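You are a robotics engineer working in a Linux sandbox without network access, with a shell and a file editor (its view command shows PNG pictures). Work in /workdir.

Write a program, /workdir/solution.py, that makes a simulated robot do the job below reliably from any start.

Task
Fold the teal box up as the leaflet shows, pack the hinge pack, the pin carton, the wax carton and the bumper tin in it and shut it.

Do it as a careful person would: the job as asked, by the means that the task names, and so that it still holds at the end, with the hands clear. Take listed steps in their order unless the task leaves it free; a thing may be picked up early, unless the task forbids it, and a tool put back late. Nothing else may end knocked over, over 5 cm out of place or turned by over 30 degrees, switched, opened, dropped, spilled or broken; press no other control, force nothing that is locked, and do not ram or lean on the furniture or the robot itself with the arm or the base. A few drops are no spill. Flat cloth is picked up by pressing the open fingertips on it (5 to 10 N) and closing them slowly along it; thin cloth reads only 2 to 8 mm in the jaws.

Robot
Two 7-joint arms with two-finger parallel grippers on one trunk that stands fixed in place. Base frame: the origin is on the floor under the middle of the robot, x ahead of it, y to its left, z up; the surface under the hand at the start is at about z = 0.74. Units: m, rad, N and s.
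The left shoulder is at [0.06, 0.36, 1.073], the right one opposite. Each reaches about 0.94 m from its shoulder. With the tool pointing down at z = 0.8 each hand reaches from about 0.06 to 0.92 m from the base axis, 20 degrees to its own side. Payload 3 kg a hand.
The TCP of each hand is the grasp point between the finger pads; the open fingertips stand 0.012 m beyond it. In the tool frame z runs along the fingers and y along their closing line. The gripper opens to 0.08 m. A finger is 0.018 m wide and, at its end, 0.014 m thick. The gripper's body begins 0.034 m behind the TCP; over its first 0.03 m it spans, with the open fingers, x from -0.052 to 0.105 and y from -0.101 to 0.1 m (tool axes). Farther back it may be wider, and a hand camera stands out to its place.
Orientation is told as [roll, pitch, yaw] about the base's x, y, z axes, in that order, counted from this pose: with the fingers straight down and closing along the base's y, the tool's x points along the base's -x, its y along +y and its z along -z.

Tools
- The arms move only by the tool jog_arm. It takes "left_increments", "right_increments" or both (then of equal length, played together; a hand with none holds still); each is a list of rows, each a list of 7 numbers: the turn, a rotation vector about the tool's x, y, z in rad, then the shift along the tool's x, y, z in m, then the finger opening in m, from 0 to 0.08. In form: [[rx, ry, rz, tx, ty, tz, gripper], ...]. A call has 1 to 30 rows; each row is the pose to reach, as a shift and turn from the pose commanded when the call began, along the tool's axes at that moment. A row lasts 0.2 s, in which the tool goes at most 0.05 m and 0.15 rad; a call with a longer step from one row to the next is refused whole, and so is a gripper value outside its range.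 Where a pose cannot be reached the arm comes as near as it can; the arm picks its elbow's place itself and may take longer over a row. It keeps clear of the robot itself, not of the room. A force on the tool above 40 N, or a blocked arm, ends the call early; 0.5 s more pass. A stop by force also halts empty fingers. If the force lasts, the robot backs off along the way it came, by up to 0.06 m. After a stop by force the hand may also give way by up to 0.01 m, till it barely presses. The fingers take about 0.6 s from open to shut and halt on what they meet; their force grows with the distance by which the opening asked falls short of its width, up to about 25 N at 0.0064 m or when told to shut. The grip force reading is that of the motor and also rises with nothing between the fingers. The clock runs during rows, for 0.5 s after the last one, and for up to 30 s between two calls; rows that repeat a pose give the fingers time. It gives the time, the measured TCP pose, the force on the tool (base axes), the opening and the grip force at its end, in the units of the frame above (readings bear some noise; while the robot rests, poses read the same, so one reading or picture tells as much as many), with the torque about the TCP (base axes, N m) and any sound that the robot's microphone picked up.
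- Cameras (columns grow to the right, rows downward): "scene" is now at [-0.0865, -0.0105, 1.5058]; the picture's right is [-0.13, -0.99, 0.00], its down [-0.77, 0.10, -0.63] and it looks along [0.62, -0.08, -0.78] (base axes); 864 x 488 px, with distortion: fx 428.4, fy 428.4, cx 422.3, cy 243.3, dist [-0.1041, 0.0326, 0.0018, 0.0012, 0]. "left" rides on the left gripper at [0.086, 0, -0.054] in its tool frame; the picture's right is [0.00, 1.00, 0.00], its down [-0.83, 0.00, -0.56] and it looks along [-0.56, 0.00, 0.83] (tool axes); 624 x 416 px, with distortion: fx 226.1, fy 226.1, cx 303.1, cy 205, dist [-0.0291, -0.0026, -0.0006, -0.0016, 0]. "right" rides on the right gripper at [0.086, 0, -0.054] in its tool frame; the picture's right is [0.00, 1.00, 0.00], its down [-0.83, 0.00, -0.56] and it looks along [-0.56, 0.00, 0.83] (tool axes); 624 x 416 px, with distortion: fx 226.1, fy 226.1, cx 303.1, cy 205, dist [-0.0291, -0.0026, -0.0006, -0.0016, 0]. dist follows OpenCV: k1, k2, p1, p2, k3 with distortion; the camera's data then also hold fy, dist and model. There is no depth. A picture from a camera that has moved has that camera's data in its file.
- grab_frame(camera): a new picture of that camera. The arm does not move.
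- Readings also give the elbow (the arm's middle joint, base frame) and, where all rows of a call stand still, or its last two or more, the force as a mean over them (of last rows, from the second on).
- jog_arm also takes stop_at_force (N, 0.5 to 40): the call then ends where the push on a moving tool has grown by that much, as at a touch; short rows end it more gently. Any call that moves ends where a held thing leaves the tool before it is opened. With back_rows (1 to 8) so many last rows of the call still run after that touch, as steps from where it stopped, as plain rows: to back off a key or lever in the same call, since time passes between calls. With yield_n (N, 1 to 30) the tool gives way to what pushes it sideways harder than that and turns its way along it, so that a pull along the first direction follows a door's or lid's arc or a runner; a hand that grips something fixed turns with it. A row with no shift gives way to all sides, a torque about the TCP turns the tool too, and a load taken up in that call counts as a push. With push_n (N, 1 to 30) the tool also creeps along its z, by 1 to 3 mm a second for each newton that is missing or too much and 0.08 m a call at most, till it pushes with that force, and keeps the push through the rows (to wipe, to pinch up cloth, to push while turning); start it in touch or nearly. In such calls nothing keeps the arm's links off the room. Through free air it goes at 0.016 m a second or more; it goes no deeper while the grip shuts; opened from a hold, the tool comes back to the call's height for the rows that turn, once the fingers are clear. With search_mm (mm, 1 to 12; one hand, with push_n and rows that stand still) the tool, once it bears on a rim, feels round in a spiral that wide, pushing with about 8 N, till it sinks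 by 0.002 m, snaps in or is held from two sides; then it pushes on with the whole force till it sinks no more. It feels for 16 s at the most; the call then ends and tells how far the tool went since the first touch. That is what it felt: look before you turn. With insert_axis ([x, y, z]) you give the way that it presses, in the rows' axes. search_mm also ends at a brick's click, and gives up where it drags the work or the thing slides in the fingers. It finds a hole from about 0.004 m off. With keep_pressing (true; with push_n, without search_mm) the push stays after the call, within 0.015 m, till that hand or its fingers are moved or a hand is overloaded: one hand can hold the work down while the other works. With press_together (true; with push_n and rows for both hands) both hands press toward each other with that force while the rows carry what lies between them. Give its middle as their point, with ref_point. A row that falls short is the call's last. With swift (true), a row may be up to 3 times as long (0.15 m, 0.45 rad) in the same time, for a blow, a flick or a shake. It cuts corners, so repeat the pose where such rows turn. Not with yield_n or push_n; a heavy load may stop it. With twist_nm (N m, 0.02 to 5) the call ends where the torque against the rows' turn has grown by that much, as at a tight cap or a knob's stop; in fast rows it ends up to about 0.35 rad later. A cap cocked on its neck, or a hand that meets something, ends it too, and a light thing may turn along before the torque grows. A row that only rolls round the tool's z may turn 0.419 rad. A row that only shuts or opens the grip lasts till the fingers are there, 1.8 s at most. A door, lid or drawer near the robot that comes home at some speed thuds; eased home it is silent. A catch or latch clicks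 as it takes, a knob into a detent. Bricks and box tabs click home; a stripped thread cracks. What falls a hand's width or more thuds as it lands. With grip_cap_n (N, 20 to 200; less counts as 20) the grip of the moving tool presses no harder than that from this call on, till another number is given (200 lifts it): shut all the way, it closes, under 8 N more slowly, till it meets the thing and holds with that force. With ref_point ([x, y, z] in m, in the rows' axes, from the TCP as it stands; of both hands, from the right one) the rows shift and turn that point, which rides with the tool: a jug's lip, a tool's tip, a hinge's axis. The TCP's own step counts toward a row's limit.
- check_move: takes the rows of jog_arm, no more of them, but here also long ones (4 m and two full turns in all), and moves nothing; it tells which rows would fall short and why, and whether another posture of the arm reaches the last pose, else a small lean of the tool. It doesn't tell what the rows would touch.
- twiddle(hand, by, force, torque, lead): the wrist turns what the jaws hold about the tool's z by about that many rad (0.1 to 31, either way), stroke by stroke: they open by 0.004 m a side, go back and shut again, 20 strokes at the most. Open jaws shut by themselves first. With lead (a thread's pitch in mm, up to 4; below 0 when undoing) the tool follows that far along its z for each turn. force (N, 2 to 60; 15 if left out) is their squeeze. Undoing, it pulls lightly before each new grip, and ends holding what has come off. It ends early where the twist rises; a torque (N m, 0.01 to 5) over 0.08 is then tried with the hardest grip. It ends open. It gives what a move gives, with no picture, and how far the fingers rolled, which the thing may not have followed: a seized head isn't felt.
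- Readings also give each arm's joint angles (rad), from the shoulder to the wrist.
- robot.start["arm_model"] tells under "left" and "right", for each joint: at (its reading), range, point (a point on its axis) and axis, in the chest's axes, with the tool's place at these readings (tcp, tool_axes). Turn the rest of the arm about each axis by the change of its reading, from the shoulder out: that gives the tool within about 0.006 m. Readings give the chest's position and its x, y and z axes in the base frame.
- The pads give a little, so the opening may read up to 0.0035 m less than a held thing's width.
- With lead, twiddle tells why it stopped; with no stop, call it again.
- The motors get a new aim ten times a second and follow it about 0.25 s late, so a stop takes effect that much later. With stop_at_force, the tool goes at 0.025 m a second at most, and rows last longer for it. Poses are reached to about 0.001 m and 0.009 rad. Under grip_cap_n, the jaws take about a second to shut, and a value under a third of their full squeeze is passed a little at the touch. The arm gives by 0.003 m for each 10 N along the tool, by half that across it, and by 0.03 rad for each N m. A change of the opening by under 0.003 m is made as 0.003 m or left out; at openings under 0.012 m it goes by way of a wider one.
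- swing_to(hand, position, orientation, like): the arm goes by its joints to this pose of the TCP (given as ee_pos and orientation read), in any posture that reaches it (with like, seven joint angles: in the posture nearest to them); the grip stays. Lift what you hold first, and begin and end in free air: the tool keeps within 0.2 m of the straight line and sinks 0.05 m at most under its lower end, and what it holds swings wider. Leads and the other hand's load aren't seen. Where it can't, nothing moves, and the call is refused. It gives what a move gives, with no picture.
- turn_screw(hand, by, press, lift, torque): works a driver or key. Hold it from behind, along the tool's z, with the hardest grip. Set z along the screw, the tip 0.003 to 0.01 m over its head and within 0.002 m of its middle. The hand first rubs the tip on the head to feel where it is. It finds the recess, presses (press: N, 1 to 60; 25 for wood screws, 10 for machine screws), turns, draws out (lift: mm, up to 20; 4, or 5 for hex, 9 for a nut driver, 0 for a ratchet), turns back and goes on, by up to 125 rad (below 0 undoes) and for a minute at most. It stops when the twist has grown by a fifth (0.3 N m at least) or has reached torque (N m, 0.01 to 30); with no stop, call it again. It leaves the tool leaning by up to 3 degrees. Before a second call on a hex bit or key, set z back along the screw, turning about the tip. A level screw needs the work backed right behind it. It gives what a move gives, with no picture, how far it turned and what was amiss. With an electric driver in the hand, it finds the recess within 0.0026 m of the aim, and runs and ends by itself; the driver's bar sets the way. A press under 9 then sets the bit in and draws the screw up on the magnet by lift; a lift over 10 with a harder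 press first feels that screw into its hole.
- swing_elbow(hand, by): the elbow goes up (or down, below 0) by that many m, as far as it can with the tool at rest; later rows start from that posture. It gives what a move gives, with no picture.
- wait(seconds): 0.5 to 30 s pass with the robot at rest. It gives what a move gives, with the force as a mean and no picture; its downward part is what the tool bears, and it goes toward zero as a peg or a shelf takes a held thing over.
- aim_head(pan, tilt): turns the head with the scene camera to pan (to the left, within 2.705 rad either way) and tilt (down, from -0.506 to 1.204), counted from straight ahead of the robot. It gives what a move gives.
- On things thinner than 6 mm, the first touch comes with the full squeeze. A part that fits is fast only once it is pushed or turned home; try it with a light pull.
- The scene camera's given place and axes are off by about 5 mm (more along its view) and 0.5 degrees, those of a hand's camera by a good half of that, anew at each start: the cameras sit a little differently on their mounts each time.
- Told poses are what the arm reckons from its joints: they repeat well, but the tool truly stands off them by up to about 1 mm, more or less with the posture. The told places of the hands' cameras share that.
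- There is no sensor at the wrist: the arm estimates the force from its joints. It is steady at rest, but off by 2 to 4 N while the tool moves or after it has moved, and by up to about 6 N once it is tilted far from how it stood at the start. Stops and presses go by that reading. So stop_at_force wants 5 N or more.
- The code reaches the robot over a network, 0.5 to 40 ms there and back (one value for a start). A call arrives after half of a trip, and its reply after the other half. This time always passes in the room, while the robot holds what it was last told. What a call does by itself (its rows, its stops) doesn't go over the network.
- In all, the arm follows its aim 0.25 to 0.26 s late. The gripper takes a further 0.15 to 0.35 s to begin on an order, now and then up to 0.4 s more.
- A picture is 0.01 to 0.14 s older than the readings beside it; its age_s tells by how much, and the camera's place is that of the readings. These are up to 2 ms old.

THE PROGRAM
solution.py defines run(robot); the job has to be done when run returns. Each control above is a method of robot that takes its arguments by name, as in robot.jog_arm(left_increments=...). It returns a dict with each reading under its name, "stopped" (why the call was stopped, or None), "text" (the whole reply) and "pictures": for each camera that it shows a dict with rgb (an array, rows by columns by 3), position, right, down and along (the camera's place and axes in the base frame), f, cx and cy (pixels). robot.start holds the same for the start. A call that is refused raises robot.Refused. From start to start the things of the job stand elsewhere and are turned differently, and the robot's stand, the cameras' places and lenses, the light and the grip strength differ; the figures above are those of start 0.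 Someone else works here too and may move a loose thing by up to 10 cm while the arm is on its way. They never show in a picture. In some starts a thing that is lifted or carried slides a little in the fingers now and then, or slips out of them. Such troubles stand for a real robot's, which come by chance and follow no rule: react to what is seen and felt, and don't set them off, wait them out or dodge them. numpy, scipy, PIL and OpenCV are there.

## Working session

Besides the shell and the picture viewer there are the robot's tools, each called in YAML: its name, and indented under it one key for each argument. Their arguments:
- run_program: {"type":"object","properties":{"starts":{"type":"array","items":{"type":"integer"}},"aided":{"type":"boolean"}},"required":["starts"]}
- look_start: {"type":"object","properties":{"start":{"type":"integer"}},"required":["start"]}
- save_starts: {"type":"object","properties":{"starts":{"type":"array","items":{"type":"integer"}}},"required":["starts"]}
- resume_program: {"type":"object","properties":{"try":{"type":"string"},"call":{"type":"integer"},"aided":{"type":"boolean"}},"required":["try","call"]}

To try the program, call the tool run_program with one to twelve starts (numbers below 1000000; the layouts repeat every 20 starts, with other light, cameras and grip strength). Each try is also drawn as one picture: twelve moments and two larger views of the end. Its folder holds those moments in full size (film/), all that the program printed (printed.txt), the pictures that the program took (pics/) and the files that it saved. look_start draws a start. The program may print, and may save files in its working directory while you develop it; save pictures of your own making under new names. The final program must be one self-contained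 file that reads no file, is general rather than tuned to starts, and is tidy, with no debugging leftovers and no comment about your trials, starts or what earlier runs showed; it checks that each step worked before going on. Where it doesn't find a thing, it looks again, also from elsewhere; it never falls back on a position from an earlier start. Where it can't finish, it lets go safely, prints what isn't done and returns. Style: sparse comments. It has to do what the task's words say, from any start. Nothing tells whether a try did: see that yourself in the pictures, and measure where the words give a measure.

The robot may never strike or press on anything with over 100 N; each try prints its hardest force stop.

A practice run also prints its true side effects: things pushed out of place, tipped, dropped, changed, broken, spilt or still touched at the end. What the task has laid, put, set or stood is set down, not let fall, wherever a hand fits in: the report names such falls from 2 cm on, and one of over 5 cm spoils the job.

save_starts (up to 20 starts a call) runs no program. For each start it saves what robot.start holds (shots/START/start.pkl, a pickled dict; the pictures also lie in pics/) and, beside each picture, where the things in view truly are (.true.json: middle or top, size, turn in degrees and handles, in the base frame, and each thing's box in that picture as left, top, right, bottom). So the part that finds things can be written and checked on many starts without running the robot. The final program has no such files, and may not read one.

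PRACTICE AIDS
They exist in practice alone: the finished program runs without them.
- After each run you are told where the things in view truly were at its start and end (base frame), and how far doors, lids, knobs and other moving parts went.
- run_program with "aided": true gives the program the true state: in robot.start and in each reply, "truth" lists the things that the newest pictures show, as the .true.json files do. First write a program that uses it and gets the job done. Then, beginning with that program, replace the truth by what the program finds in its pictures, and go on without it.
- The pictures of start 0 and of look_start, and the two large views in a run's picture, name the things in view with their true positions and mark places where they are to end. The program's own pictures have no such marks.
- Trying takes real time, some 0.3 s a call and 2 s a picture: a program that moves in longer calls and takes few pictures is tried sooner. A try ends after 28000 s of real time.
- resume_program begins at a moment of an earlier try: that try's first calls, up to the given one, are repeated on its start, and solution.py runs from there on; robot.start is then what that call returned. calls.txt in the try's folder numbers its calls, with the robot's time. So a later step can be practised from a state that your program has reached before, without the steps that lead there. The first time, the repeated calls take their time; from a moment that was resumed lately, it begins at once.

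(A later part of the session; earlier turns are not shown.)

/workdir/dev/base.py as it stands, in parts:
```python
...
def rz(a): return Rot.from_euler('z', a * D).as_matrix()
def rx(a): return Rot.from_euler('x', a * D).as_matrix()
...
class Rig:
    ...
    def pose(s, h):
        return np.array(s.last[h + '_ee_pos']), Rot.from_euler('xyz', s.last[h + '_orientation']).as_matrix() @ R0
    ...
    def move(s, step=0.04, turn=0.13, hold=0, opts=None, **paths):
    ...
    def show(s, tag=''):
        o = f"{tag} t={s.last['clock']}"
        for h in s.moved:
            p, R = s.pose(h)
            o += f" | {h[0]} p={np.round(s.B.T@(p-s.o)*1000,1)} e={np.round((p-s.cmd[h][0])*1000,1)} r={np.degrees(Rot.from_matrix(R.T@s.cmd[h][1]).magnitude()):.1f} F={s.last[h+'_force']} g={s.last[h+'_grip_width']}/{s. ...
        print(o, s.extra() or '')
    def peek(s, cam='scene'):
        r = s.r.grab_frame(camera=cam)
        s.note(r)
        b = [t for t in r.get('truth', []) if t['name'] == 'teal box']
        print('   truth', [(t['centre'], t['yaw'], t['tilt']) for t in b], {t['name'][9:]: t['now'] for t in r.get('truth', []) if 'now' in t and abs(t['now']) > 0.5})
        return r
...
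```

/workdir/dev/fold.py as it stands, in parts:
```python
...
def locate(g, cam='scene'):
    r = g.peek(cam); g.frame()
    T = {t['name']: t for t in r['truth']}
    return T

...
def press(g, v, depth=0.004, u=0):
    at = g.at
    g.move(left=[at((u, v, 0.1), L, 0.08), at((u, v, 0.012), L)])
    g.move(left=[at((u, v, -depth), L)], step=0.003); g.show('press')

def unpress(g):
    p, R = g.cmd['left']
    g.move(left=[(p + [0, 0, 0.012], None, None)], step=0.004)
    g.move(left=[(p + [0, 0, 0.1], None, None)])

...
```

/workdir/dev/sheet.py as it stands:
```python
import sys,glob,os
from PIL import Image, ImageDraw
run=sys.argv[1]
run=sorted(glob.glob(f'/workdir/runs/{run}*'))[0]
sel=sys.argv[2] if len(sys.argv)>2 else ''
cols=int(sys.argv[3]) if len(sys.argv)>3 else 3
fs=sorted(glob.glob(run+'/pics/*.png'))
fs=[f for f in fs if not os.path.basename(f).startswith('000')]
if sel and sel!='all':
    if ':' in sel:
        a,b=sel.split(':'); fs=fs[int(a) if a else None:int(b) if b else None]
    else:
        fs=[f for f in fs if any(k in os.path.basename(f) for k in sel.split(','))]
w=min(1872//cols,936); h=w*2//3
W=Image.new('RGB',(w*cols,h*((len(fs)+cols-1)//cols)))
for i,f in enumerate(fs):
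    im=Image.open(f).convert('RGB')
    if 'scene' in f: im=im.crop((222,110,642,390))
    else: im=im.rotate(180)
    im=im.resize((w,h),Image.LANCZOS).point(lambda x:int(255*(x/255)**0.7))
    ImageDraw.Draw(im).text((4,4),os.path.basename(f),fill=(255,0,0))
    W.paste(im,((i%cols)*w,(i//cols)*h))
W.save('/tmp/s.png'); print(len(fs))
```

View /workdir/start0/pics/000_scene.png

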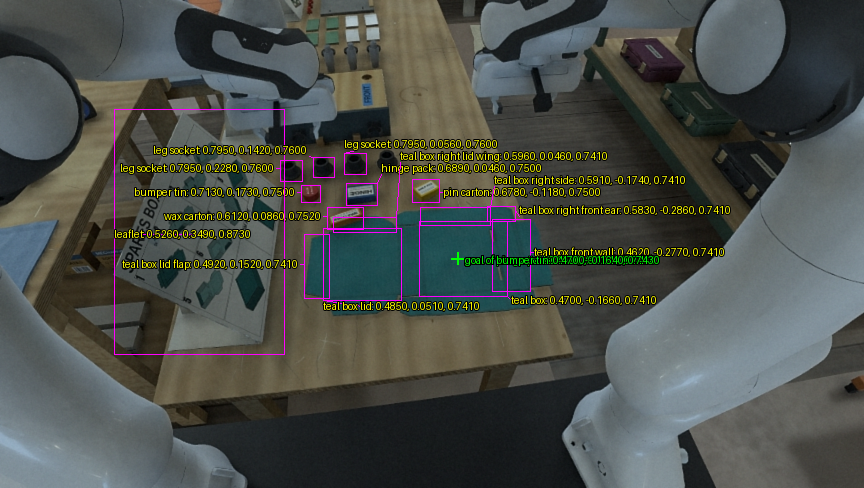

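```bash
cd /workdir && ls runs/019_start19 runs/019_start19/pics runs/019_start19/film; cat runs/019_start19/log.txt; cat runs/020_start19/log.txt; tail -30 solution.py
```

```text
runs/019_start19:
calls.txt
film
film.png
log.txt
pics
printed.txt
solution.py

runs/019_start19/film:
00_0s.png
01_20s.png
02_36s.png
03_53s.png
04_73s.png
05_88s.png
06_103s.png
07_121s.png
08_140s.png
09_166s.png
10_190s.png
11_218s.png

runs/019_start19/pics:
000_left.json
000_left.png
000_right.json
000_right.png
000_scene.json
000_scene.png
009_scene.json
009_scene.png
015_scene.json
015_scene.png
022_left.json
022_left.png
026_scene.json
026_scene.png
030_scene.json
030_scene.png
034_scene.json
034_scene.png
038_left.json
038_left.png
041_scene.json
041_scene.png
045_scene.json
045_scene.png
049_scene.json
049_scene.png
055_scene.json
055_scene.png
060_scene.json
060_scene.png
067_scene.json
067_scene.png
069_scene.json
069_scene.png
076_scene.json
076_scene.png
078_scene.json
078_scene.png
084_scene.json
084_scene.png
091_scene.json
091_scene.png
097_scene.json
097_scene.png
102_scene.json
102_scene.png
108_scene.json
108_scene.png
114_scene.json
114_scene.png
   truth [([0.467, -0.195, 0.742], 0.0, 0)] {}
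   truth [([0.471, -0.203, 0.742], 0.0, 0)] {}
rolled t=30.4 | r p=[   9.8 -121.8  173.9] e=[-0.2 -0.  -0.3] r=0.4 F=[2.4, -1.0, -1.5] g=0.0029/37.0 
   truth [([0.468, -0.165, 0.905], -1.0, 56)] {'inner wall': -7.8, 'wall top': -7.6, 'front wall': -6.2, 'back wall': -1.5}
clamp t=35.9 | l p=[-65.5  80.1 277.5] e=[ 0.5  0.1 -0.2] r=0.7 F=[-0.9, -0.3, 0.2] g=0.0029/36.9 
   truth [([0.478, -0.164, 0.912], -1.0, 55)] {'inner wall': -8.9, 'wall top': -7.3, 'left side': 4.4, 'front wall': 4.1, 'back wall': -1.4}
folded t=38.7 | l p=[-29.9  79.6 275.4] e=[-0.5 -0.4  0.9] r=1.1 F=[1.0, 3.3, 1.9] g=0.0029/36.7 | r p=[  45.6 -122.2  238.6] e=[-0.4 -0.4 -0.3] r=0.1 F=[1.0, -2.2, -5.4] g=0.0029/37.5 
   truth [([0.516, -0.164, 0.975], 0.0, 10)] {'inner wall': -8.2, 'wall top': -6.6, 'left side': 119.8, 'front wall': 2.4, 'left front ear': -2.7, 'back wall': -1.9, 'lid': -1.2}
   truth [([0.51, -0.17, 0.941], 0.0, 23)] {'inner wall': -11.4, 'wall top': -11.1, 'front wall': -8.7, 'left side': 70.3, 'back wall': -2.4}
rolled t=55.8 | r p=[ -39.5 -121.5  173.6] e=[ 0.5  0.3 -0.6] r=0.4 F=[1.1, -0.9, -2.1] g=0.0029/37.3 
   truth [([0.445, -0.165, 0.904], -1.0, 56)] {'inner wall': -8.0, 'wall top': -7.8, 'front wall': -6.3, 'left side': 69.6, 'back wall': -2.4}
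clamp t=61.9 | l p=[ 35.3  79.9 277.6] e=[-0.7 -0.1 -0.1] r=1.0 F=[0.1, 2.5, 0.9] g=0.0029/37.2 
   truth [([0.433, -0.163, 0.913], -1.0, 54)] {'inner wall': -7.8, 'wall top': -6.3, 'right side': 4.4, 'front wall': 2.1, 'left front ear': -0.6, 'back wall': -1.3, 'left side': 69.6}
folded t=64.7 | l p=[ -0.8  80.5 275.9] e=[-0.2  0.5  1.4] r=0.9 F=[-0.8, 2.9, 3.5] g=0.0029/36.4 | r p=[ -76.6 -122.   238.2] e=[-0.6 -0.2 -0.7] r=0.2 F=[0.1, -2.8, -5.0] g=0.0029/36.9 
   truth [([0.395, -0.164, 0.976], 0.0, 10)] {'inner wall': -7.9, 'wall top': -6.7, 'right side': 119.9, 'front wall': 2.0, 'right front ear': -1.9, 'back wall': -1.6, 'left side': 69.6}
   truth [([0.402, -0.17, 0.942], 0.0, 23)] {'inner wall': -11.4, 'wall top': -11.1, 'front wall': -8.7, 'right side': 70.3, 'right front ear': -1.1, 'left side': 69.6, 'back wall': -2.4}
   truth [([0.471, -0.203, 0.742], 0.0, 0)] {'right front ear': -1.1, 'right side': 70.1, 'left side': 69.6}
press t=97.3 | l p=[ -0.1 190.3  15.6] e=[-0.1  0.3  7.6] r=0.1 F=[-5.9, 6.1, 20.3] g=0.0798/0.0 
   truth [([0.471, -0.203, 0.742], 0.0, 0)] {'right front ear': -1.1}
creased t=103.4 | r p=[-85.6  29.4  36.3] e=[-1.4 -0.6  1.1] r=0.2 F=[-5.5, -4.7, 5.8] g=0.0/28.6 
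   truth [([0.473, -0.204, 0.741], 0.0, 0)] {'left side': 136.3, 'left back ear': -2.7, 'left front ear': -2.6}
   truth [([0.473, -0.204, 0.742], 0.0, 0)] {'left side': 80.7, 'left back ear': -1.2, 'left front ear': -1.2, 'right side': 70.1}
creased t=120.9 | r p=[86.7 28.8 37.6] e=[ 2.5 -1.2  2.4] r=0.2 F=[5.5, -3.3, 2.1] g=0.0/28.6 
   truth [([0.472, -0.204, 0.741], 0.0, 0)] {'right side': 134.7, 'right back ear': -0.6, 'left back ear': -1.2, 'right front ear': -1.0}
   truth [([0.472, -0.204, 0.742], 0.0, 0)] {'right side': 79.7, 'right back ear': -0.6, 'left back ear': -1.2, 'right front ear': -1.0, 'left side': 80.7}
STOPPED stopped in row 13 (left hand): the force on the tool passed its limit at 51
ear t=140.0 | r p=[-60.2 -96.   37.5] e=[0. 0. 0.] r=0.0 F=[0.8, -0.4, 0.3] g=0.0/28.8 
   truth [([0.499, -0.178, 0.742], 5.0, 0)] {'left front ear': 43.0, 'left back ear': -1.0, 'wall top': 0.8, 'left side': 87.6, 'inner wall': 1.3, 'right back ear': -0.6}
ear t=157.2 | r p=[ 60.  -66.7  33.9] e=[-0.2 -0.4 -0.1] r=0.3 F=[0.0, -2.8, -0.2] g=0.0/28.3 
   truth [([0.508, -0.16, 0.742], 5.0, 0)] {'wall top': 0.8, 'inner wall': 1.3, 'right front ear': -1.0, 'left back ear': -1.0, 'left front ear': 32.6, 'right back ear': -0.6}
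press t=173.9 | l p=[  2.8 283.2  16. ] e=[2.8 3.2 8. ] r=0.1 F=[0.9, 0.4, 0.9] g=0.08/0.1 
   truth [([0.508, -0.16, 0.742], 5.0, 0)] {'inner wall': 1.3, 'wall top': 0.8, 'right front ear': -1.0, 'left front ear': 32.6}
ear t=181.9 | r p=[-60.2  65.7  34.1] e=[ 0.  -0.6  0.1] r=0.3 F=[0.6, -0.3, 0.6] g=0.0/28.6 
   truth [([0.574, -0.181, 0.742], 5.0, 0)] {'left back ear': 1.4, 'left side': 81.2, 'left front ear': 32.5}
ear t=200.3 | r p=[59.8 65.8 34.1] e=[-0.4 -0.5  0.1] r=0.2 F=[0.1, 0.1, -0.1] g=0.0/28.6 
   truth [([0.575, -0.18, 0.742], 5.0, 0)] {'left back ear': 1.5, 'left side': 80.8, 'right side': 79.2}
   truth [([0.575, -0.18, 0.742], 5.0, 0)] {'inner wall': 1.2, 'wall top': 0.8, 'left front ear': 32.5, 'right front ear': -1.0, 'left side': 80.8, 'right side': 79.2}
   truth [([0.472, -0.204, 0.742], 0.0, 0)] {'right side': 79.7, 'right back ear': -0.6, 'left back ear': -1.2, 'right front ear': -1.0, 'left side': 80.7}
press t=140.8 | l p=[  0.3 189.4  15.6] e=[ 0.3 -0.6  4.6] r=0.1 F=[-1.6, 4.6, 10.3] g=0.08/0.6 
   truth [([0.472, -0.204, 0.742], 0.0, 0)] {'right front ear': -1.0, 'left back ear': -1.2, 'right back ear': -0.6}
ear60 t=147.2 | r p=[ -76.8 -120.1   27.7] e=[-0.2 -3.5  1.7] r=0.5 F=[-3.0, -11.2, 3.6] g=0.0/28.5 
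   truth [([0.483, -0.2, 0.743], 2.0, 1)] {'back wall': 1.0, 'front wall': -4.2, 'wall top': 0.8, 'left back ear': -1.2, 'left side': 102.4, 'right back ear': -0.6}
ear t=149.6 | r p=[-64.9 -70.1  26.5] e=[-0.2  0.6  0.5] r=0.4 F=[1.0, -1.8, 0.8] g=0.0/28.7 
   truth [([0.508, -0.177, 0.742], 8.0, 0)] {'left back ear': -1.2, 'right back ear': -0.6, 'wall top': 1.1, 'inner wall': 0.8}
ear60 t=165.1 | r p=[  77.2 -116.    26.9] e=[0.6 0.6 0.9] r=0.2 F=[0.4, -2.2, -0.2] g=0.0/28.6 
   truth [([0.508, -0.177, 0.742], 9.0, 0)] {'wall top': 1.1, 'inner wall': 0.8, 'right front ear': -1.0, 'left back ear': -1.2, 'left front ear': 9.4, 'right back ear': -0.6}
ear t=167.5 | r p=[ 65.  -70.3  26.7] e=[0.3 0.4 0.7] r=0.2 F=[-0.2, -1.6, 0.6] g=0.0/28.6 
   truth [([0.508, -0.177, 0.742], 9.0, 0)] {'wall top': 1.1, 'inner wall': 0.8, 'right front ear': -1.0, 'left back ear': -1.2, 'left front ear': 9.4, 'right back ear': -0.6}
press t=184.2 | l p=[  0.3 317.   15.5] e=[ 0.3 -1.   4.5] r=0.1 F=[-2.6, 2.2, 10.9] g=0.08/0.1 
   truth [([0.508, -0.177, 0.742], 9.0, 0)] {'wall top': 1.1, 'inner wall': 0.8, 'right front ear': -1.0, 'left front ear': 9.4, 'right side': 79.2}
ear60 t=189.1 | r p=[-76.  117.6  26. ] e=[0.4 1.1 0. ] r=0.2 F=[-2.8, 1.4, 1.4] g=0.0/28.4 
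   truth [([0.532, -0.176, 0.742], 13.0, 0)] {'lid': 1.0, 'back wall': -1.3, 'right back ear': -0.6, 'right side': 79.2, 'wall top': 1.0}
ear t=191.5 | r p=[-64.1  71.4  25.9] e=[ 0.5  0.8 -0.1] r=0.2 F=[0.2, -0.4, -0.2] g=0.0/28.2 
   truth [([0.572, -0.169, 0.742], 20.0, 0)] {'right back ear': -0.6, 'right side': 79.1, 'wall top': 0.9}
ear60 t=208.2 | r p=[ 77.1 116.5  26.4] e=[ 0.5 -0.   0.4] r=0.2 F=[-0.9, -0.2, 0.3] g=0.0/28.4 
   truth [([0.572, -0.169, 0.742], 20.0, 0)] {'right back ear': -0.6, 'left back ear': 7.9, 'right side': 79.1, 'left side': 80.7}
ear t=210.7 | r p=[65.7 71.  26.3] e=[0.9 0.5 0.3] r=0.1 F=[-1.3, 0.0, -0.1] g=0.0/28.5 
   truth [([0.572, -0.169, 0.742], 20.0, 0)] {'right back ear': -0.6, 'right side': 79.1, 'left back ear': 7.9, 'left side': 80.7}
   truth [([0.571, -0.168, 0.742], 20.0, 0)] {'left front ear': 9.3, 'inner wall': 0.7, 'wall top': 0.8, 'right front ear': -1.0, 'left side': 80.7, 'right side': 79.1}
    g.move(left=[L_(10, 0.6 * top, r=0.09)]); g.peek()

def session(g):
    at = g.at
    tip = np.array([0, -0.15, 0.0015]); Rh = rx(11) @ H; back = np.array([0, -0.08, 0])
    g.move(right=[at(tip + back + [0, 0, 0.1], H, 0.05), at(tip + back, H), at(tip, H)])
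    g.move(right=[(None, None, 0)], hold=3)
    g.move(right=[at(tip + [0, 0, 0.03], Rh), at(tip + [0, 0, 0.2], Rh)], step=0.02)
    air(g, -1, 0.0965, 0.04, np.array([-0.05, 0.08, 0.25]), tip, Rh, sag=0.008)
    air(g, 1, 0.0965, 0.04, np.array([0.02, 0.08, 0.25]), tip, Rh, sag=0.008)
    g.move(left=[at((0, 0.28, 0.3), L)])
    g.move(right=[at(tip + [0, 0, 0.15], Rh), at(tip + [0, 0, 0.03], Rh), at(tip, H)], step=0.02)
    g.move(right=[(None, None, 0.05)], hold=3)
    g.move(right=[at(tip + back, H), at(tip + back + [0, 0, 0.15], H)])
    locate(g)

def run(robot):
    g = Rig(robot); g.moved = ['left']; locate(g); at = g.at
    g.cmd['left'] = (g.cmd['left'][0] - [0, 0, 0.0076], g.cmd['left'][1])
    unpress(g); g.cmd['left'] = g.pose('left')
    g.move(right=[at((0.05, -0.1, 0.1), I, 0)])
    press(g, 0.19, 0.001); locate(g)
    for s in (-1, 1):
        ear(g, s, -1)
    unpress(g); press(g, 0.318, 0.001); locate(g)
    for s in (-1, 1):
        ear(g, s, 1)
    g.move(right=[at((0.05, -0.2, 0.15), I)])
    unpress(g)
    g.move(left=[at((0, 0.28, 0.25), L)]); locate(g)
```

```bash
cd /workdir && cat >> dev/fold.py <<'EOF'

def ear(g, s, e, top=135, r=0.04, z=0.024, hand='right', y0=90, hold=8):
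    at = g.at
    def A(a, z=z, gr=None, du=0):
        d = np.array([-s * np.sin(a * D), e * np.cos(a * D)])
        c = np.array([s * (0.0965 + du), e * 0.0833]) + r * d
        return at((c[0], c[1], z), rz(y0 + s * e * a), gr)
    mv = lambda pts, **k: g.move(**{hand: pts}, **k)
    mv([A(0, 0.075, 0.04, 0.004), A(0, du=0.004)])
    mv([A(0), A(0, gr=0)], hold=2); g.show('clamp')
    mv([A(a) for a in np.linspace(0, top, 20)], hold=1); g.show('ear')
    g.r.wait(seconds=hold); g.peek()
    mv([A(a) for a in np.linspace(top, 84, 8)] + [A(84, gr=0.02)], hold=2)
    mv([A(84, 0.075)])
EOF
cat dev/base.py dev/fold.py > solution.py; cat >> solution.py <<'EOF'

def run(robot):
    g = Rig(robot); g.moved = ['left']; locate(g); at = g.at
    g.cmd['left'] = (g.cmd['left'][0] - [0, 0, 0.0076], g.cmd['left'][1])
    unpress(g); g.cmd['left'] = g.pose('left')
    g.move(right=[at((0.05, -0.1, 0.1), Q, 0)])
    press(g, 0.19, 0.002); locate(g)
    for s in (-1, 1):
        ear(g, s, -1)
    unpress(g); press(g, 0.318, 0.002); locate(g)
    for s in (-1, 1):
        ear(g, s, 1)
    g.move(right=[at((0.05, -0.2, 0.15), Q)])
    unpress(g)
    g.move(left=[at((0, 0.28, 0.25), L)]); locate(g)
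EOF
```

```text
(no output)
```

resume_program:
  try: "019_start19"
  call: 62
  aided: true

```text
start 19: the program ran to its end; ended at 241 s after 45 calls; force stops 0; side effects: none; picture: runs/021_start19/film.png
truly, at the start (base frame, m): teal box middle [0.463, -0.129, 0.741], turned 2.0 degrees; hinge pack middle [0.762, -0.076, 0.75], turned -93.0 degrees; teal box inside top [0.463, -0.127, 0.743], turned 2.0 degrees; pin carton middle [0.67, 0.16, 0.75], turned -141.0 degrees; wax carton middle [0.761, 0.145, 0.749], turned -106.0 degrees; bumper tin middle [0.653, -0.069, 0.75], turned -151.0 degrees; leaflet middle [0.504, 0.347, 0.873], turned 2.0 degrees; teal box right lid wing middle [0.565, 0.096, 0.741], turned to 0.0 degrees (shut 90.0, open 0.0); teal box right front ear middle [0.588, -0.236, 0.741], turned to -0.0 degrees (shut 90.0, open 0.0); teal box lid flap middle [0.451, 0.19, 0.741], turned to 0.0 degrees (shut 90.0, open 0.0); teal box lid middle [0.455, 0.089, 0.741], turned to 0.0 degrees (shut 90.0, open 0.0); teal box inner wall middle [0.47, -0.295, 0.741], turned to -0.0 degrees (shut 90.0, open 0.0); teal box wall top middle [0.469, -0.268, 0.741], turned to -0.0 degrees (shut 90.0, open 0.0); teal box right back ear middle [0.58, -0.013, 0.741], turned to 0.0 degrees (shut 90.0, open 0.0); teal box front wall middle [0.467, -0.24, 0.741], turned to -0.0 degrees (shut 90.0, open 0.0); teal box right side middle [0.584, -0.124, 0.741], turned to 0.0 degrees (shut 90.0, open 0.0)
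truly, at the end (base frame, m): teal box middle [0.475, -0.204, 0.742], turned 0.0 degrees; hinge pack middle [0.762, -0.076, 0.75], turned -93.0 degrees; teal box inside top [0.475, -0.203, 0.743], turned 0.0 degrees; pin carton middle [0.67, 0.16, 0.75], turned -141.0 degrees; wax carton middle [0.761, 0.145, 0.749], turned -106.0 degrees; bumper tin middle [0.653, -0.069, 0.75], turned -151.0 degrees; teal box inner wall middle [0.475, -0.371, 0.741], turned to 0.0 degrees (shut 90.0, open 0.0); teal box right front ear middle [0.548, -0.292, 0.771], turned to 79.9 degrees (shut 90.0, open 0.0); teal box wall top middle [0.475, -0.343, 0.742], turned to -0.2 degrees (shut 90.0, open 0.0); teal box front wall middle [0.475, -0.316, 0.742], turned to 0.1 degrees (shut 90.0, open 0.0); teal box left front ear middle [0.403, -0.293, 0.77], turned to 79.9 degrees (shut 90.0, open 0.0); teal box right side middle [0.576, -0.204, 0.766], turned to 80.1 degrees (shut 90.0, open 0.0); teal box lid flap middle [0.475, 0.115, 0.741], turned to -0.0 degrees (shut 90.0, open 0.0); teal box lid middle [0.475, 0.013, 0.741], turned to 0.0 degrees (shut 90.0, open 0.0); teal box left side middle [0.375, -0.204, 0.766], turned to 81.0 degrees (shut 90.0, open 0.0); teal box left lid wing middle [0.364, 0.016, 0.742], turned to 0.1 degrees (shut 90.0, open 0.0)
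truly, parts that move: teal box right lid wing turns from 90 (shut) to 0 (open) degrees: 0 at the start, 0 to 0 on the way, 0 at the end; teal box right front ear turns from 90 (shut) to 0 (open) degrees: -0 at the start, -1 to 135.3 on the way, 79.9 at the end; teal box lid flap turns from 90 (shut) to 0 (open) degrees: 0 at the start, 0 to 0 on the way, -0 at the end; teal box lid turns from 90 (shut) to 0 (open) degrees: 0 at the start, 0 to 0 on the way, 0 at the end; teal box inner wall turns from 90 (shut) to 0 (open) degrees: -0 at the start, -0 to -0 on the way, 0 at the end; teal box wall top turns from 90 (shut) to 0 (open) degrees: -0 at the start, -0.2 to -0 on the way, -0.2 at the end; teal box right back ear turns from 90 (shut) to 0 (open) degrees: 0 at the start, -0.6 to 134.6 on the way, 79.5 at the end; teal box front wall turns from 90 (shut) to 0 (open) degrees: -0 at the start, -0 to 0.1 on the way, 0.1 at the end
```

```bash
cd /workdir && cat runs/021*/log.txt; python dev/sheet.py 021 all 3
```

```text
   truth [([0.472, -0.204, 0.742], 0.0, 0)] {'right side': 79.7, 'right back ear': -0.6, 'left back ear': -1.2, 'right front ear': -1.0, 'left side': 80.7}
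press t=138.9 | l p=[ -0.3 189.5  15.6] e=[-0.3 -0.5  5.6] r=0.1 F=[-3.6, 5.5, 13.4] g=0.0798/0.1 
   truth [([0.472, -0.204, 0.742], 0.0, 0)] {'right front ear': -1.0, 'left back ear': -1.2, 'right back ear': -0.6}
clamp t=142.8 | r p=[ -96.9 -122.7   36.1] e=[-0.4  0.6  0.1] r=0.3 F=[-0.9, -1.4, 0.4] g=0.0029/37.6 
ear t=147.5 | r p=[-68.4 -54.6  36.6] e=[-0.2  0.4  0.6] r=0.3 F=[0.9, -2.5, -0.2] g=0.0029/36.8 
   truth [([0.473, -0.204, 0.742], 0.0, 0)] {'left front ear': 135.4, 'left side': 89.8, 'left back ear': -1.2, 'right back ear': -0.6}
clamp t=165.5 | r p=[  97.1 -123.1   36.6] e=[0.6 0.2 0.6] r=0.2 F=[0.2, -1.3, 0.3] g=0.0029/37.5 
ear t=170.2 | r p=[ 68.7 -55.9  36.5] e=[ 0.5 -0.9  0.5] r=0.7 F=[-0.4, -5.3, 0.9] g=0.0029/36.9 
   truth [([0.473, -0.204, 0.742], 0.0, 0)] {'right front ear': 135.3, 'right side': 90.5, 'right back ear': -0.6, 'left back ear': -1.2}
press t=188.7 | l p=[ -0.3 318.5  15.5] e=[-0.3  0.5  5.5] r=0.2 F=[-3.3, 3.2, 14.9] g=0.0798/0.1 
   truth [([0.473, -0.204, 0.742], 0.0, 0)] {'right front ear': 79.9, 'right side': 79.9, 'left front ear': 79.9}
clamp t=193.8 | r p=[-96.3 123.4  36.1] e=[0.2 0.1 0.1] r=0.2 F=[-1.3, -0.2, 0.3] g=0.0029/37.0 
ear t=198.7 | r p=[-68.   54.8  36.3] e=[ 0.2 -0.2  0.3] r=0.3 F=[-0.4, -1.9, 0.4] g=0.0029/36.6 
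   truth [([0.473, -0.204, 0.742], 0.0, 0)] {'left back ear': 134.7, 'left side': 89.5, 'left front ear': 79.9, 'right side': 79.9, 'right back ear': -0.6}
clamp t=216.5 | r p=[ 97.  123.5  36.3] e=[0.5 0.2 0.3] r=0.3 F=[0.0, -0.4, 1.6] g=0.0029/36.5 
ear t=221.2 | r p=[69.  54.5 36.5] e=[ 0.8 -0.5  0.5] r=0.3 F=[-0.2, -5.1, 2.3] g=0.0029/36.6 
   truth [([0.475, -0.204, 0.742], 0.0, 1)] {'right back ear': 134.6, 'right side': 90.3, 'right front ear': 79.9, 'left back ear': 79.6, 'left side': 81.0}
   truth [([0.475, -0.204, 0.742], 0.0, 0)] {'right front ear': 79.9, 'left front ear': 79.9, 'right side': 80.1, 'left side': 81.0}
9
```

```bash
cd /workdir && tail -3 runs/021*/calls.txt | cut -c1-150; cat >> dev/fold.py <<'EOF'

def front(g, grab=0.0175):
    at = g.at
    def K(a, b, gr=None, t=grab):
        # a: wall angle, b: angle of the roll
        B = np.array([-0.0865 - 0.0525 * np.cos(a * D), 0.0015 + 0.0525 * np.sin(a * D)])
        p = B + (t + 0.0035) * np.array([-np.cos((a + b) * D), np.sin((a + b) * D)])
        return at((0, p[0], p[1]), rx(90 - a - b), gr)
    p, R, _ = K(0, 0, t=0.1)
    g.move(right=[(p + [0, 0, 0.1], R, 0.05), K(0, 0, t=0.1), K(0, 0)])
    g.move(right=[(None, None, 0)], hold=2); g.show('clamp')
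    g.move(right=[K(a, 0) for a in np.linspace(0, 90, 16)], hold=1); g.show('wall'); g.peek()
    g.move(right=[K(90, b) for b in np.linspace(0, 45, 8)], hold=1); g.show('roll'); g.peek()
    g.r.wait(seconds=4)
    g.move(right=[K(90 - 35 * t, 45 - 20 * t) for t in np.linspace(0, 1, 9)] + [K(55, 25, 0.03)], hold=2)
    g.move(right=[K(55, 25, t=0.07)]); g.peek()
    def F(v, z, lean, gap=0.04):
        return at((0, v, z), rx(lean), gap, off=(0, gap / 2, 0.012))
    g.move(right=[F(-0.16, 0.12, 30), F(-0.15, 0.075, 30)])
    for w in [(-0.09, 0.078, 30), (-0.068, 0.07, 30), (-0.056, 0.055, 30), (-0.051, 0.038, 15), (-0.05, 0.02, 0)]:
        g.move(right=[F(*w)], step=0.008, turn=0.06); g.show('fork'); g.peek()
    for gap in (0.03, 0.02, 0.013):
        g.move(right=[at((0, -0.089 + gap / 2, 0.02), I)]); g.move(right=[(None, None, gap)], hold=1); g.show('close')
    g.move(right=[at((0, -0.083, 0.02), I, 0)], hold=2); g.show('shut'); g.peek()
    g.move(right=[(None, None, 0.04)], hold=2)
    g.move(right=[at((0, -0.083, 0.1), I)]); g.peek('right'); g.peek()
EOF
cat dev/base.py dev/fold.py > solution.py; cat >> solution.py <<'EOF'

def run(robot):
    g = Rig(robot); g.moved = ['left']; locate(g); at = g.at
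    press(g, 0.19, 0.002); locate(g)
    front(g)
    unpress(g)
    g.move(left=[at((0, 0.28, 0.25), L)]); locate(g)
EOF
```

```text
105 239.9 s jog_arm
106 241.2 s jog_arm
107 241.3 s grab_frame
```

resume_program:
  try: "021_start19"
  call: 107
  aided: true

```text
start 19: the program ran to its end; ended at 292 s after 41 calls; force stops 6, the hardest at 61 N; side effects: none; picture: runs/022_start19/film.png
truly, at the start (base frame, m): teal box middle [0.463, -0.129, 0.741], turned 2.0 degrees; hinge pack middle [0.762, -0.076, 0.75], turned -93.0 degrees; teal box inside top [0.463, -0.127, 0.743], turned 2.0 degrees; pin carton middle [0.67, 0.16, 0.75], turned -141.0 degrees; wax carton middle [0.761, 0.145, 0.749], turned -106.0 degrees; bumper tin middle [0.653, -0.069, 0.75], turned -151.0 degrees; leaflet middle [0.504, 0.347, 0.873], turned 2.0 degrees; teal box right lid wing middle [0.565, 0.096, 0.741], turned to 0.0 degrees (shut 90.0, open 0.0); teal box right front ear middle [0.588, -0.236, 0.741], turned to -0.0 degrees (shut 90.0, open 0.0); teal box lid flap middle [0.451, 0.19, 0.741], turned to 0.0 degrees (shut 90.0, open 0.0); teal box lid middle [0.455, 0.089, 0.741], turned to 0.0 degrees (shut 90.0, open 0.0); teal box inner wall middle [0.47, -0.295, 0.741], turned to -0.0 degrees (shut 90.0, open 0.0); teal box wall top middle [0.469, -0.268, 0.741], turned to -0.0 degrees (shut 90.0, open 0.0); teal box right back ear middle [0.58, -0.013, 0.741], turned to 0.0 degrees (shut 90.0, open 0.0); teal box front wall middle [0.467, -0.24, 0.741], turned to -0.0 degrees (shut 90.0, open 0.0); teal box right side middle [0.584, -0.124, 0.741], turned to 0.0 degrees (shut 90.0, open 0.0)
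truly, at the end (base frame, m): teal box middle [0.482, -0.188, 0.742], turned 0.0 degrees; hinge pack middle [0.762, -0.076, 0.75], turned -93.0 degrees; teal box inside top [0.482, -0.186, 0.743], turned 0.0 degrees; pin carton middle [0.67, 0.16, 0.75], turned -141.0 degrees; wax carton middle [0.761, 0.145, 0.749], turned -106.0 degrees; bumper tin middle [0.653, -0.069, 0.75], turned -151.0 degrees; teal box inner wall middle [0.482, -0.295, 0.814], turned to 10.8 degrees (shut 90.0, open 0.0); teal box wall top middle [0.482, -0.3, 0.787], turned to 33.1 degrees (shut 90.0, open 0.0); teal box front wall middle [0.482, -0.288, 0.763], turned to 58.7 degrees (shut 90.0, open 0.0); teal box left front ear middle [0.411, -0.274, 0.77], turned to 85.5 degrees (shut 90.0, open 0.0); teal box right front ear middle [0.554, -0.273, 0.771], turned to 86.0 degrees (shut 90.0, open 0.0); teal box left side middle [0.382, -0.188, 0.766], turned to 81.1 degrees (shut 90.0, open 0.0); teal box right side middle [0.583, -0.188, 0.766], turned to 80.1 degrees (shut 90.0, open 0.0); teal box left back ear middle [0.409, -0.1, 0.77], turned to 79.2 degrees (shut 90.0, open 0.0); teal box right back ear middle [0.556, -0.1, 0.77], turned to 79.1 degrees (shut 90.0, open 0.0); teal box back wall middle [0.482, -0.077, 0.741], turned to -0.0 degrees (shut 90.0, open 0.0)
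truly, parts that move: teal box right lid wing turns from 90 (shut) to 0 (open) degrees: 0 at the start, 0 to 0.1 on the way, 0.1 at the end; teal box right front ear turns from 90 (shut) to 0 (open) degrees: -0 at the start, -1 to 150.3 on the way, 86 at the end; teal box lid flap turns from 90 (shut) to 0 (open) degrees: 0 at the start, 0 to 0 on the way, 0 at the end; teal box lid turns from 90 (shut) to 0 (open) degrees: 0 at the start, 0 to 0 on the way, 0 at the end; teal box inner wall turns from 90 (shut) to 0 (open) degrees: -0 at the start, -0 to 24 on the way, 10.8 at the end; teal box wall top turns from 90 (shut) to 0 (open) degrees: -0 at the start, -0.2 to 64.1 on the way, 33.1 at the end; teal box right back ear turns from 90 (shut) to 0 (open) degrees: 0 at the start, -0.6 to 134.6 on the way, 79.1 at the end; teal box front wall turns from 90 (shut) to 0 (open) degrees: -0 at the start, -0 to 104.6 on the way, 58.7 at the end
```

```bash
cd /workdir && cat runs/022*/log.txt; python dev/sheet.py 022 all 4
```

```text
   truth [([0.475, -0.204, 0.742], 0.0, 0)] {'right front ear': 79.9, 'left front ear': 79.9, 'right side': 80.1, 'left side': 81.0}
press t=245.1 | l p=[  0.6 190.2  15.7] e=[0.6 0.2 5.7] r=0.4 F=[-1.4, 3.6, 14.9] g=0.08/0.1 
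   truth [([0.475, -0.204, 0.742], 0.0, 0)] {'left back ear': 79.6, 'right back ear': 79.5, 'right front ear': 79.9}
clamp t=252.2 | r p=[  -0.4 -172.     2.2] e=[-0.4  0.   0.7] r=0.4 F=[2.1, -1.7, -1.3] g=0.0029/37.0 
wall t=256.1 | r p=[  0.  -87.6  87. ] e=[ 0.  -1.1  0. ] r=0.3 F=[-0.5, -4.6, 0.3] g=0.0029/37.2 
   truth [([0.476, -0.205, 0.742], 0.0, 0)] {'wall top': 1.6, 'front wall': 88.9, 'left front ear': 89.3, 'right front ear': 89.3, 'left back ear': 79.5}
roll t=258.6 | r p=[  0.2 -64.4  78.9] e=[ 0.2 -1.2  1.6] r=2.6 F=[-0.1, -0.3, 2.5] g=0.0029/36.5 
   truth [([0.476, -0.205, 0.741], 0.0, 0)] {'inner wall': 23.9, 'front wall': 91.1, 'left front ear': 93.4, 'right front ear': 93.4, 'left back ear': 79.5, 'right back ear': 79.4}
   truth [([0.476, -0.205, 0.742], 0.0, 0)] {'inner wall': 10.6, 'wall top': 5.6, 'front wall': 51.0, 'left front ear': 79.9, 'left back ear': 79.5, 'right back ear': 79.4}
fork t=272.1 | r p=[  -0.7 -114.6   77.4] e=[-0.7 -1.3 -1. ] r=2.3 F=[-0.8, -3.6, -0.1] g=0.0396/0.1 
   truth [([0.476, -0.205, 0.742], 0.0, 1)] {'wall top': 7.3, 'inner wall': 11.7, 'front wall': 89.2, 'back wall': 0.6, 'left front ear': 89.4, 'right front ear': 89.5, 'left back ear': 79.5}
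fork t=273.3 | r p=[ -0.8 -93.5  71.1] e=[-0.8 -2.2  0.7] r=2.4 F=[-1.5, -6.7, 1.3] g=0.0394/0.0 
   truth [([0.476, -0.205, 0.743], 0.0, 1)] {'inner wall': 22.3, 'front wall': 96.0, 'back wall': 1.2, 'left front ear': 120.6, 'right front ear': 120.0, 'right back ear': 79.4}
fork t=274.5 | r p=[ -0.7 -81.1  58.3] e=[-0.7 -1.8  2.9] r=2.6 F=[-0.7, -7.8, 7.0] g=0.0396/0.1 
   truth [([0.476, -0.205, 0.741], 0.0, 0)] {'wall top': 35.3, 'front wall': 104.1, 'inner wall': 22.4, 'left front ear': 146.4, 'right front ear': 150.3}
STOPPED stopped in row 5 (right hand): the force on the tool passed its limit at 47
fork t=276.2 | r p=[  1.3 -78.4  61.2] e=[0. 0. 0.] r=0.0 F=[0.1, -2.4, 5.4] g=0.0399/0.3 
   truth [([0.478, -0.204, 0.741], 0.0, 0)] {'wall top': 44.6, 'inner wall': 17.6, 'front wall': 104.5, 'left front ear': 145.0, 'right front ear': 142.5}
STOPPED stopped in row 4 (right hand): the force on the tool passed its limit at 49
fork t=277.6 | r p=[  3.1 -76.1  64.4] e=[0. 0. 0.] r=0.0 F=[1.3, -0.7, 4.6] g=0.04/0.5 
   truth [([0.479, -0.202, 0.741], 0.0, 0)] {'wall top': 46.2, 'inner wall': 15.9, 'front wall': 103.6, 'left front ear': 140.4, 'right front ear': 140.3, 'left back ear': 79.5}
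STOPPED stopped in row 2 (right hand): the force on the tool passed its limit at 50
close t=279.9 | r p=[  4.3 -73.6  66.3] e=[0.3 1.2 0.4] r=0.2 F=[-1.5, -0.8, 6.3] g=0.0302/1.2 
STOPPED stopped in row 2 (right hand): the force on the tool passed its limit at 61
close t=282.1 | r p=[  5.9 -72.   68.1] e=[-0.1  0.6  0.5] r=0.2 F=[-2.9, 1.9, 9.0] g=0.0205/1.9 
STOPPED stopped in row 2 (right hand): the force on the tool passed its limit at 46
close t=284.4 | r p=[  6.9 -70.1  67.8] e=[0.1 0.8 0.7] r=0.4 F=[-1.9, 0.4, 7.5] g=0.0133/1.5 
STOPPED stopped in row 2 (right hand): the force on the tool passed its limit at 50
shut t=285.3 | r p=[  8.1 -71.7  66.7] e=[0. 0. 0.] r=0.0 F=[-0.4, -3.1, 3.2] g=0.0226/0.0 
   truth [([0.484, -0.193, 0.741], 0.0, 0)] {'wall top': 64.0, 'inner wall': 17.1, 'front wall': 92.2, 'left front ear': 110.4, 'right front ear': 111.7, 'left back ear': 79.2, 'right back ear': 79.1}
   truth [([0.482, -0.188, 0.742], 0.0, 0)] {'inner wall': 10.8, 'wall top': 33.1, 'front wall': 58.8, 'left front ear': 85.6, 'left back ear': 79.2, 'right front ear': 86.1, 'right back ear': 79.1}
   truth [([0.482, -0.188, 0.742], 0.0, 0)] {'inner wall': 10.8, 'wall top': 33.1, 'front wall': 58.8, 'left front ear': 85.6, 'left back ear': 79.2, 'right front ear': 86.0, 'right back ear': 79.1}
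   truth [([0.482, -0.188, 0.742], 0.0, 0)] {'inner wall': 10.8, 'wall top': 33.1, 'front wall': 58.7, 'left front ear': 85.5, 'right front ear': 86.0, 'left side': 81.1, 'right side': 80.1, 'left back ear': 79.2, 'right back ear': 79.1}
15
```

View /tmp/s.png

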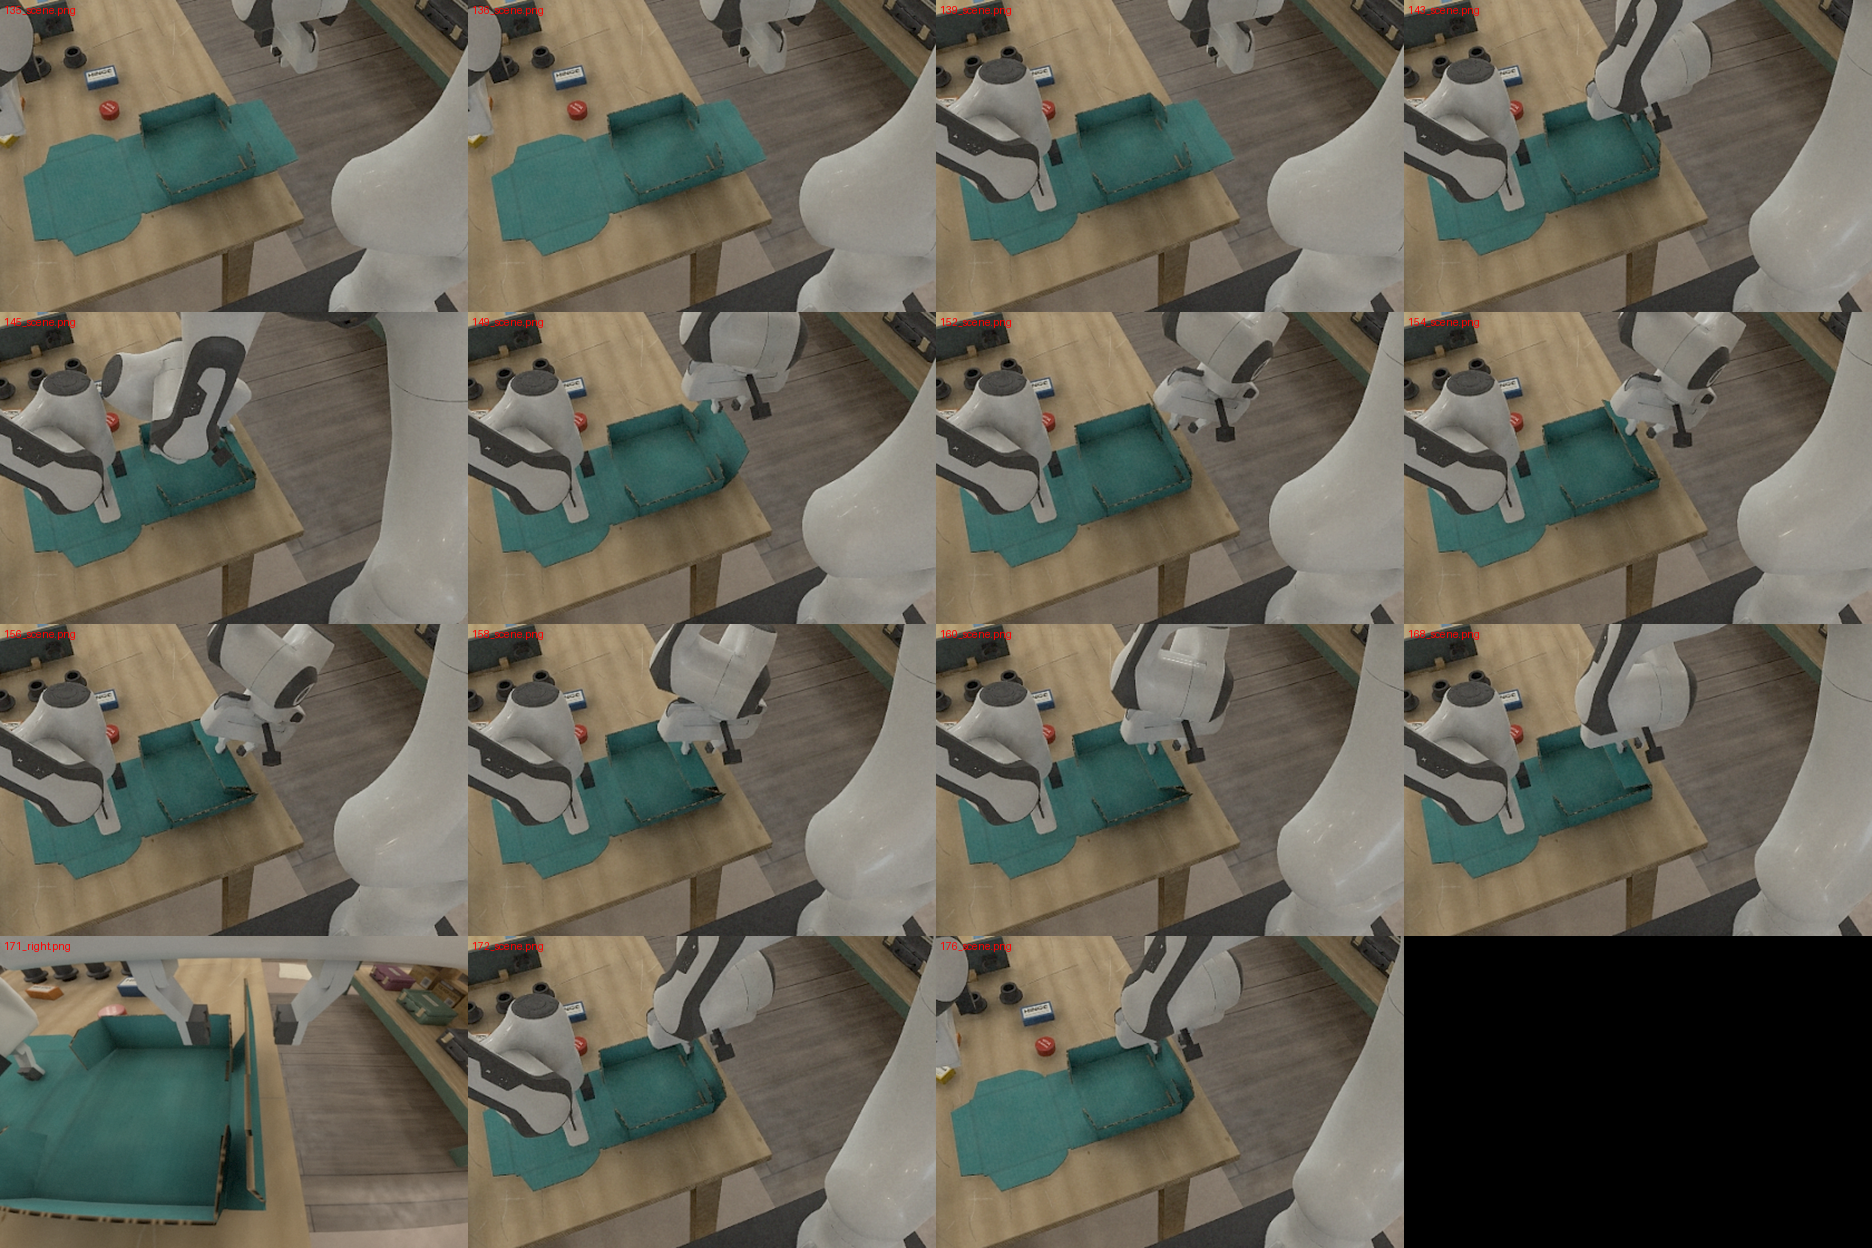

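```bash
cd /workdir && python - <<'EOF'
s=open('dev/fold.py').read()
a=s.index("    g.move(right=[K(a, 0) for a in np.linspace(0, 90, 16)]")
b=s.index("    for gap in (0.03, 0.02, 0.013):")
s=s[:a]+'''    g.move(right=[K(22 * t, 103 * t) for t in np.linspace(0, 1, 20)], hold=1); g.show('roll'); g.peek()
    g.r.wait(seconds=6)
    g.move(right=[K(22 + 48 * t, 103 - 43 * t) for t in np.linspace(0, 1, 9)], hold=1); g.show('wall'); g.peek()
    g.move(right=[K(a, 60) for a in np.linspace(70, 42, 6)] + [K(42, 60, 0.03)], hold=2)
    g.move(right=[K(42, 60, t=0.07)]); g.peek()
    def F(v, z, lean, gap=0.04):
        return at((0, v, z), rx(lean), gap, off=(0, gap / 2, 0.012))
    g.move(right=[F(-0.16, 0.12, 30), F(-0.15, 0.066, 30)])
    for w in [(-0.09, 0.066, 30), (-0.07, 0.063, 30), (-0.055, 0.057, 30), (-0.051, 0.038, 15), (-0.05, 0.02, 0)]:
        ok = g.move(right=[F(*w)], step=0.008, turn=0.06); g.show('fork'); g.peek()
        if not ok: return
'''+s[b:]
open('dev/fold.py','w').write(s)
t=open('solution.py').read()
open('solution.py','w').write(open('dev/base.py').read()+s+t[t.index('\ndef run('):])
EOF
```

```text
(no output)
```

resume_program:
  try: "021_start19"
  call: 107
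  aided: true

```text
start 19: the program ran to its end; ended at 283 s after 27 calls; force stops 1, the hardest at 48 N; side effects: spares inner is still touched; picture: runs/023_start19/film.png
truly, at the start (base frame, m): teal box middle [0.463, -0.129, 0.741], turned 2.0 degrees; hinge pack middle [0.762, -0.076, 0.75], turned -93.0 degrees; teal box inside top [0.463, -0.127, 0.743], turned 2.0 degrees; pin carton middle [0.67, 0.16, 0.75], turned -141.0 degrees; wax carton middle [0.761, 0.145, 0.749], turned -106.0 degrees; bumper tin middle [0.653, -0.069, 0.75], turned -151.0 degrees; leaflet middle [0.504, 0.347, 0.873], turned 2.0 degrees; teal box right lid wing middle [0.565, 0.096, 0.741], turned to 0.0 degrees (shut 90.0, open 0.0); teal box right front ear middle [0.588, -0.236, 0.741], turned to -0.0 degrees (shut 90.0, open 0.0); teal box lid flap middle [0.451, 0.19, 0.741], turned to 0.0 degrees (shut 90.0, open 0.0); teal box lid middle [0.455, 0.089, 0.741], turned to 0.0 degrees (shut 90.0, open 0.0); teal box inner wall middle [0.47, -0.295, 0.741], turned to -0.0 degrees (shut 90.0, open 0.0); teal box wall top middle [0.469, -0.268, 0.741], turned to -0.0 degrees (shut 90.0, open 0.0); teal box right back ear middle [0.58, -0.013, 0.741], turned to 0.0 degrees (shut 90.0, open 0.0); teal box front wall middle [0.467, -0.24, 0.741], turned to -0.0 degrees (shut 90.0, open 0.0); teal box right side middle [0.584, -0.124, 0.741], turned to 0.0 degrees (shut 90.0, open 0.0)
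truly, at the end (base frame, m): teal box middle [0.476, -0.203, 0.741], turned 0.0 degrees; hinge pack middle [0.762, -0.076, 0.75], turned -93.0 degrees; teal box inside top [0.476, -0.201, 0.743], turned 0.0 degrees; pin carton middle [0.67, 0.16, 0.75], turned -141.0 degrees; wax carton middle [0.761, 0.145, 0.749], turned -106.0 degrees; bumper tin middle [0.653, -0.069, 0.75], turned -151.0 degrees; teal box wall top middle [0.476, -0.29, 0.794], turned to 15.3 degrees (shut 90.0, open 0.0); teal box inner wall middle [0.476, -0.265, 0.795], turned to 80.0 degrees (shut 90.0, open 0.0); teal box front wall middle [0.476, -0.29, 0.766], turned to 88.7 degrees (shut 90.0, open 0.0); teal box right front ear middle [0.548, -0.287, 0.771], turned to 89.5 degrees (shut 90.0, open 0.0); teal box left front ear middle [0.403, -0.286, 0.771], turned to 89.5 degrees (shut 90.0, open 0.0); teal box right side middle [0.577, -0.203, 0.766], turned to 79.1 degrees (shut 90.0, open 0.0); teal box left side middle [0.375, -0.203, 0.766], turned to 78.9 degrees (shut 90.0, open 0.0); teal box right back ear middle [0.551, -0.115, 0.771], turned to 79.4 degrees (shut 90.0, open 0.0); teal box left back ear middle [0.401, -0.115, 0.771], turned to 79.5 degrees (shut 90.0, open 0.0); teal box back wall middle [0.476, -0.092, 0.741], turned to -0.0 degrees (shut 90.0, open 0.0)
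truly, parts that move: teal box right lid wing turns from 90 (shut) to 0 (open) degrees: 0 at the start, 0 to 0 on the way, 0 at the end; teal box right front ear turns from 90 (shut) to 0 (open) degrees: -0 at the start, -0 to 103.3 on the way, 89.5 at the end; teal box lid flap turns from 90 (shut) to 0 (open) degrees: 0 at the start, 0 to 0 on the way, 0 at the end; teal box lid turns from 90 (shut) to 0 (open) degrees: 0 at the start, 0 to 0 on the way, -0 at the end; teal box inner wall turns from 90 (shut) to 0 (open) degrees: -0 at the start, -0 to 84.7 on the way, 80 at the end; teal box wall top turns from 90 (shut) to 0 (open) degrees: -0 at the start, -0.2 to 19.5 on the way, 15.3 at the end; teal box right back ear turns from 90 (shut) to 0 (open) degrees: 0 at the start, 0 to 79.5 on the way, 79.4 at the end; teal box front wall turns from 90 (shut) to 0 (open) degrees: -0 at the start, -0 to 92.3 on the way, 88.7 at the end
```

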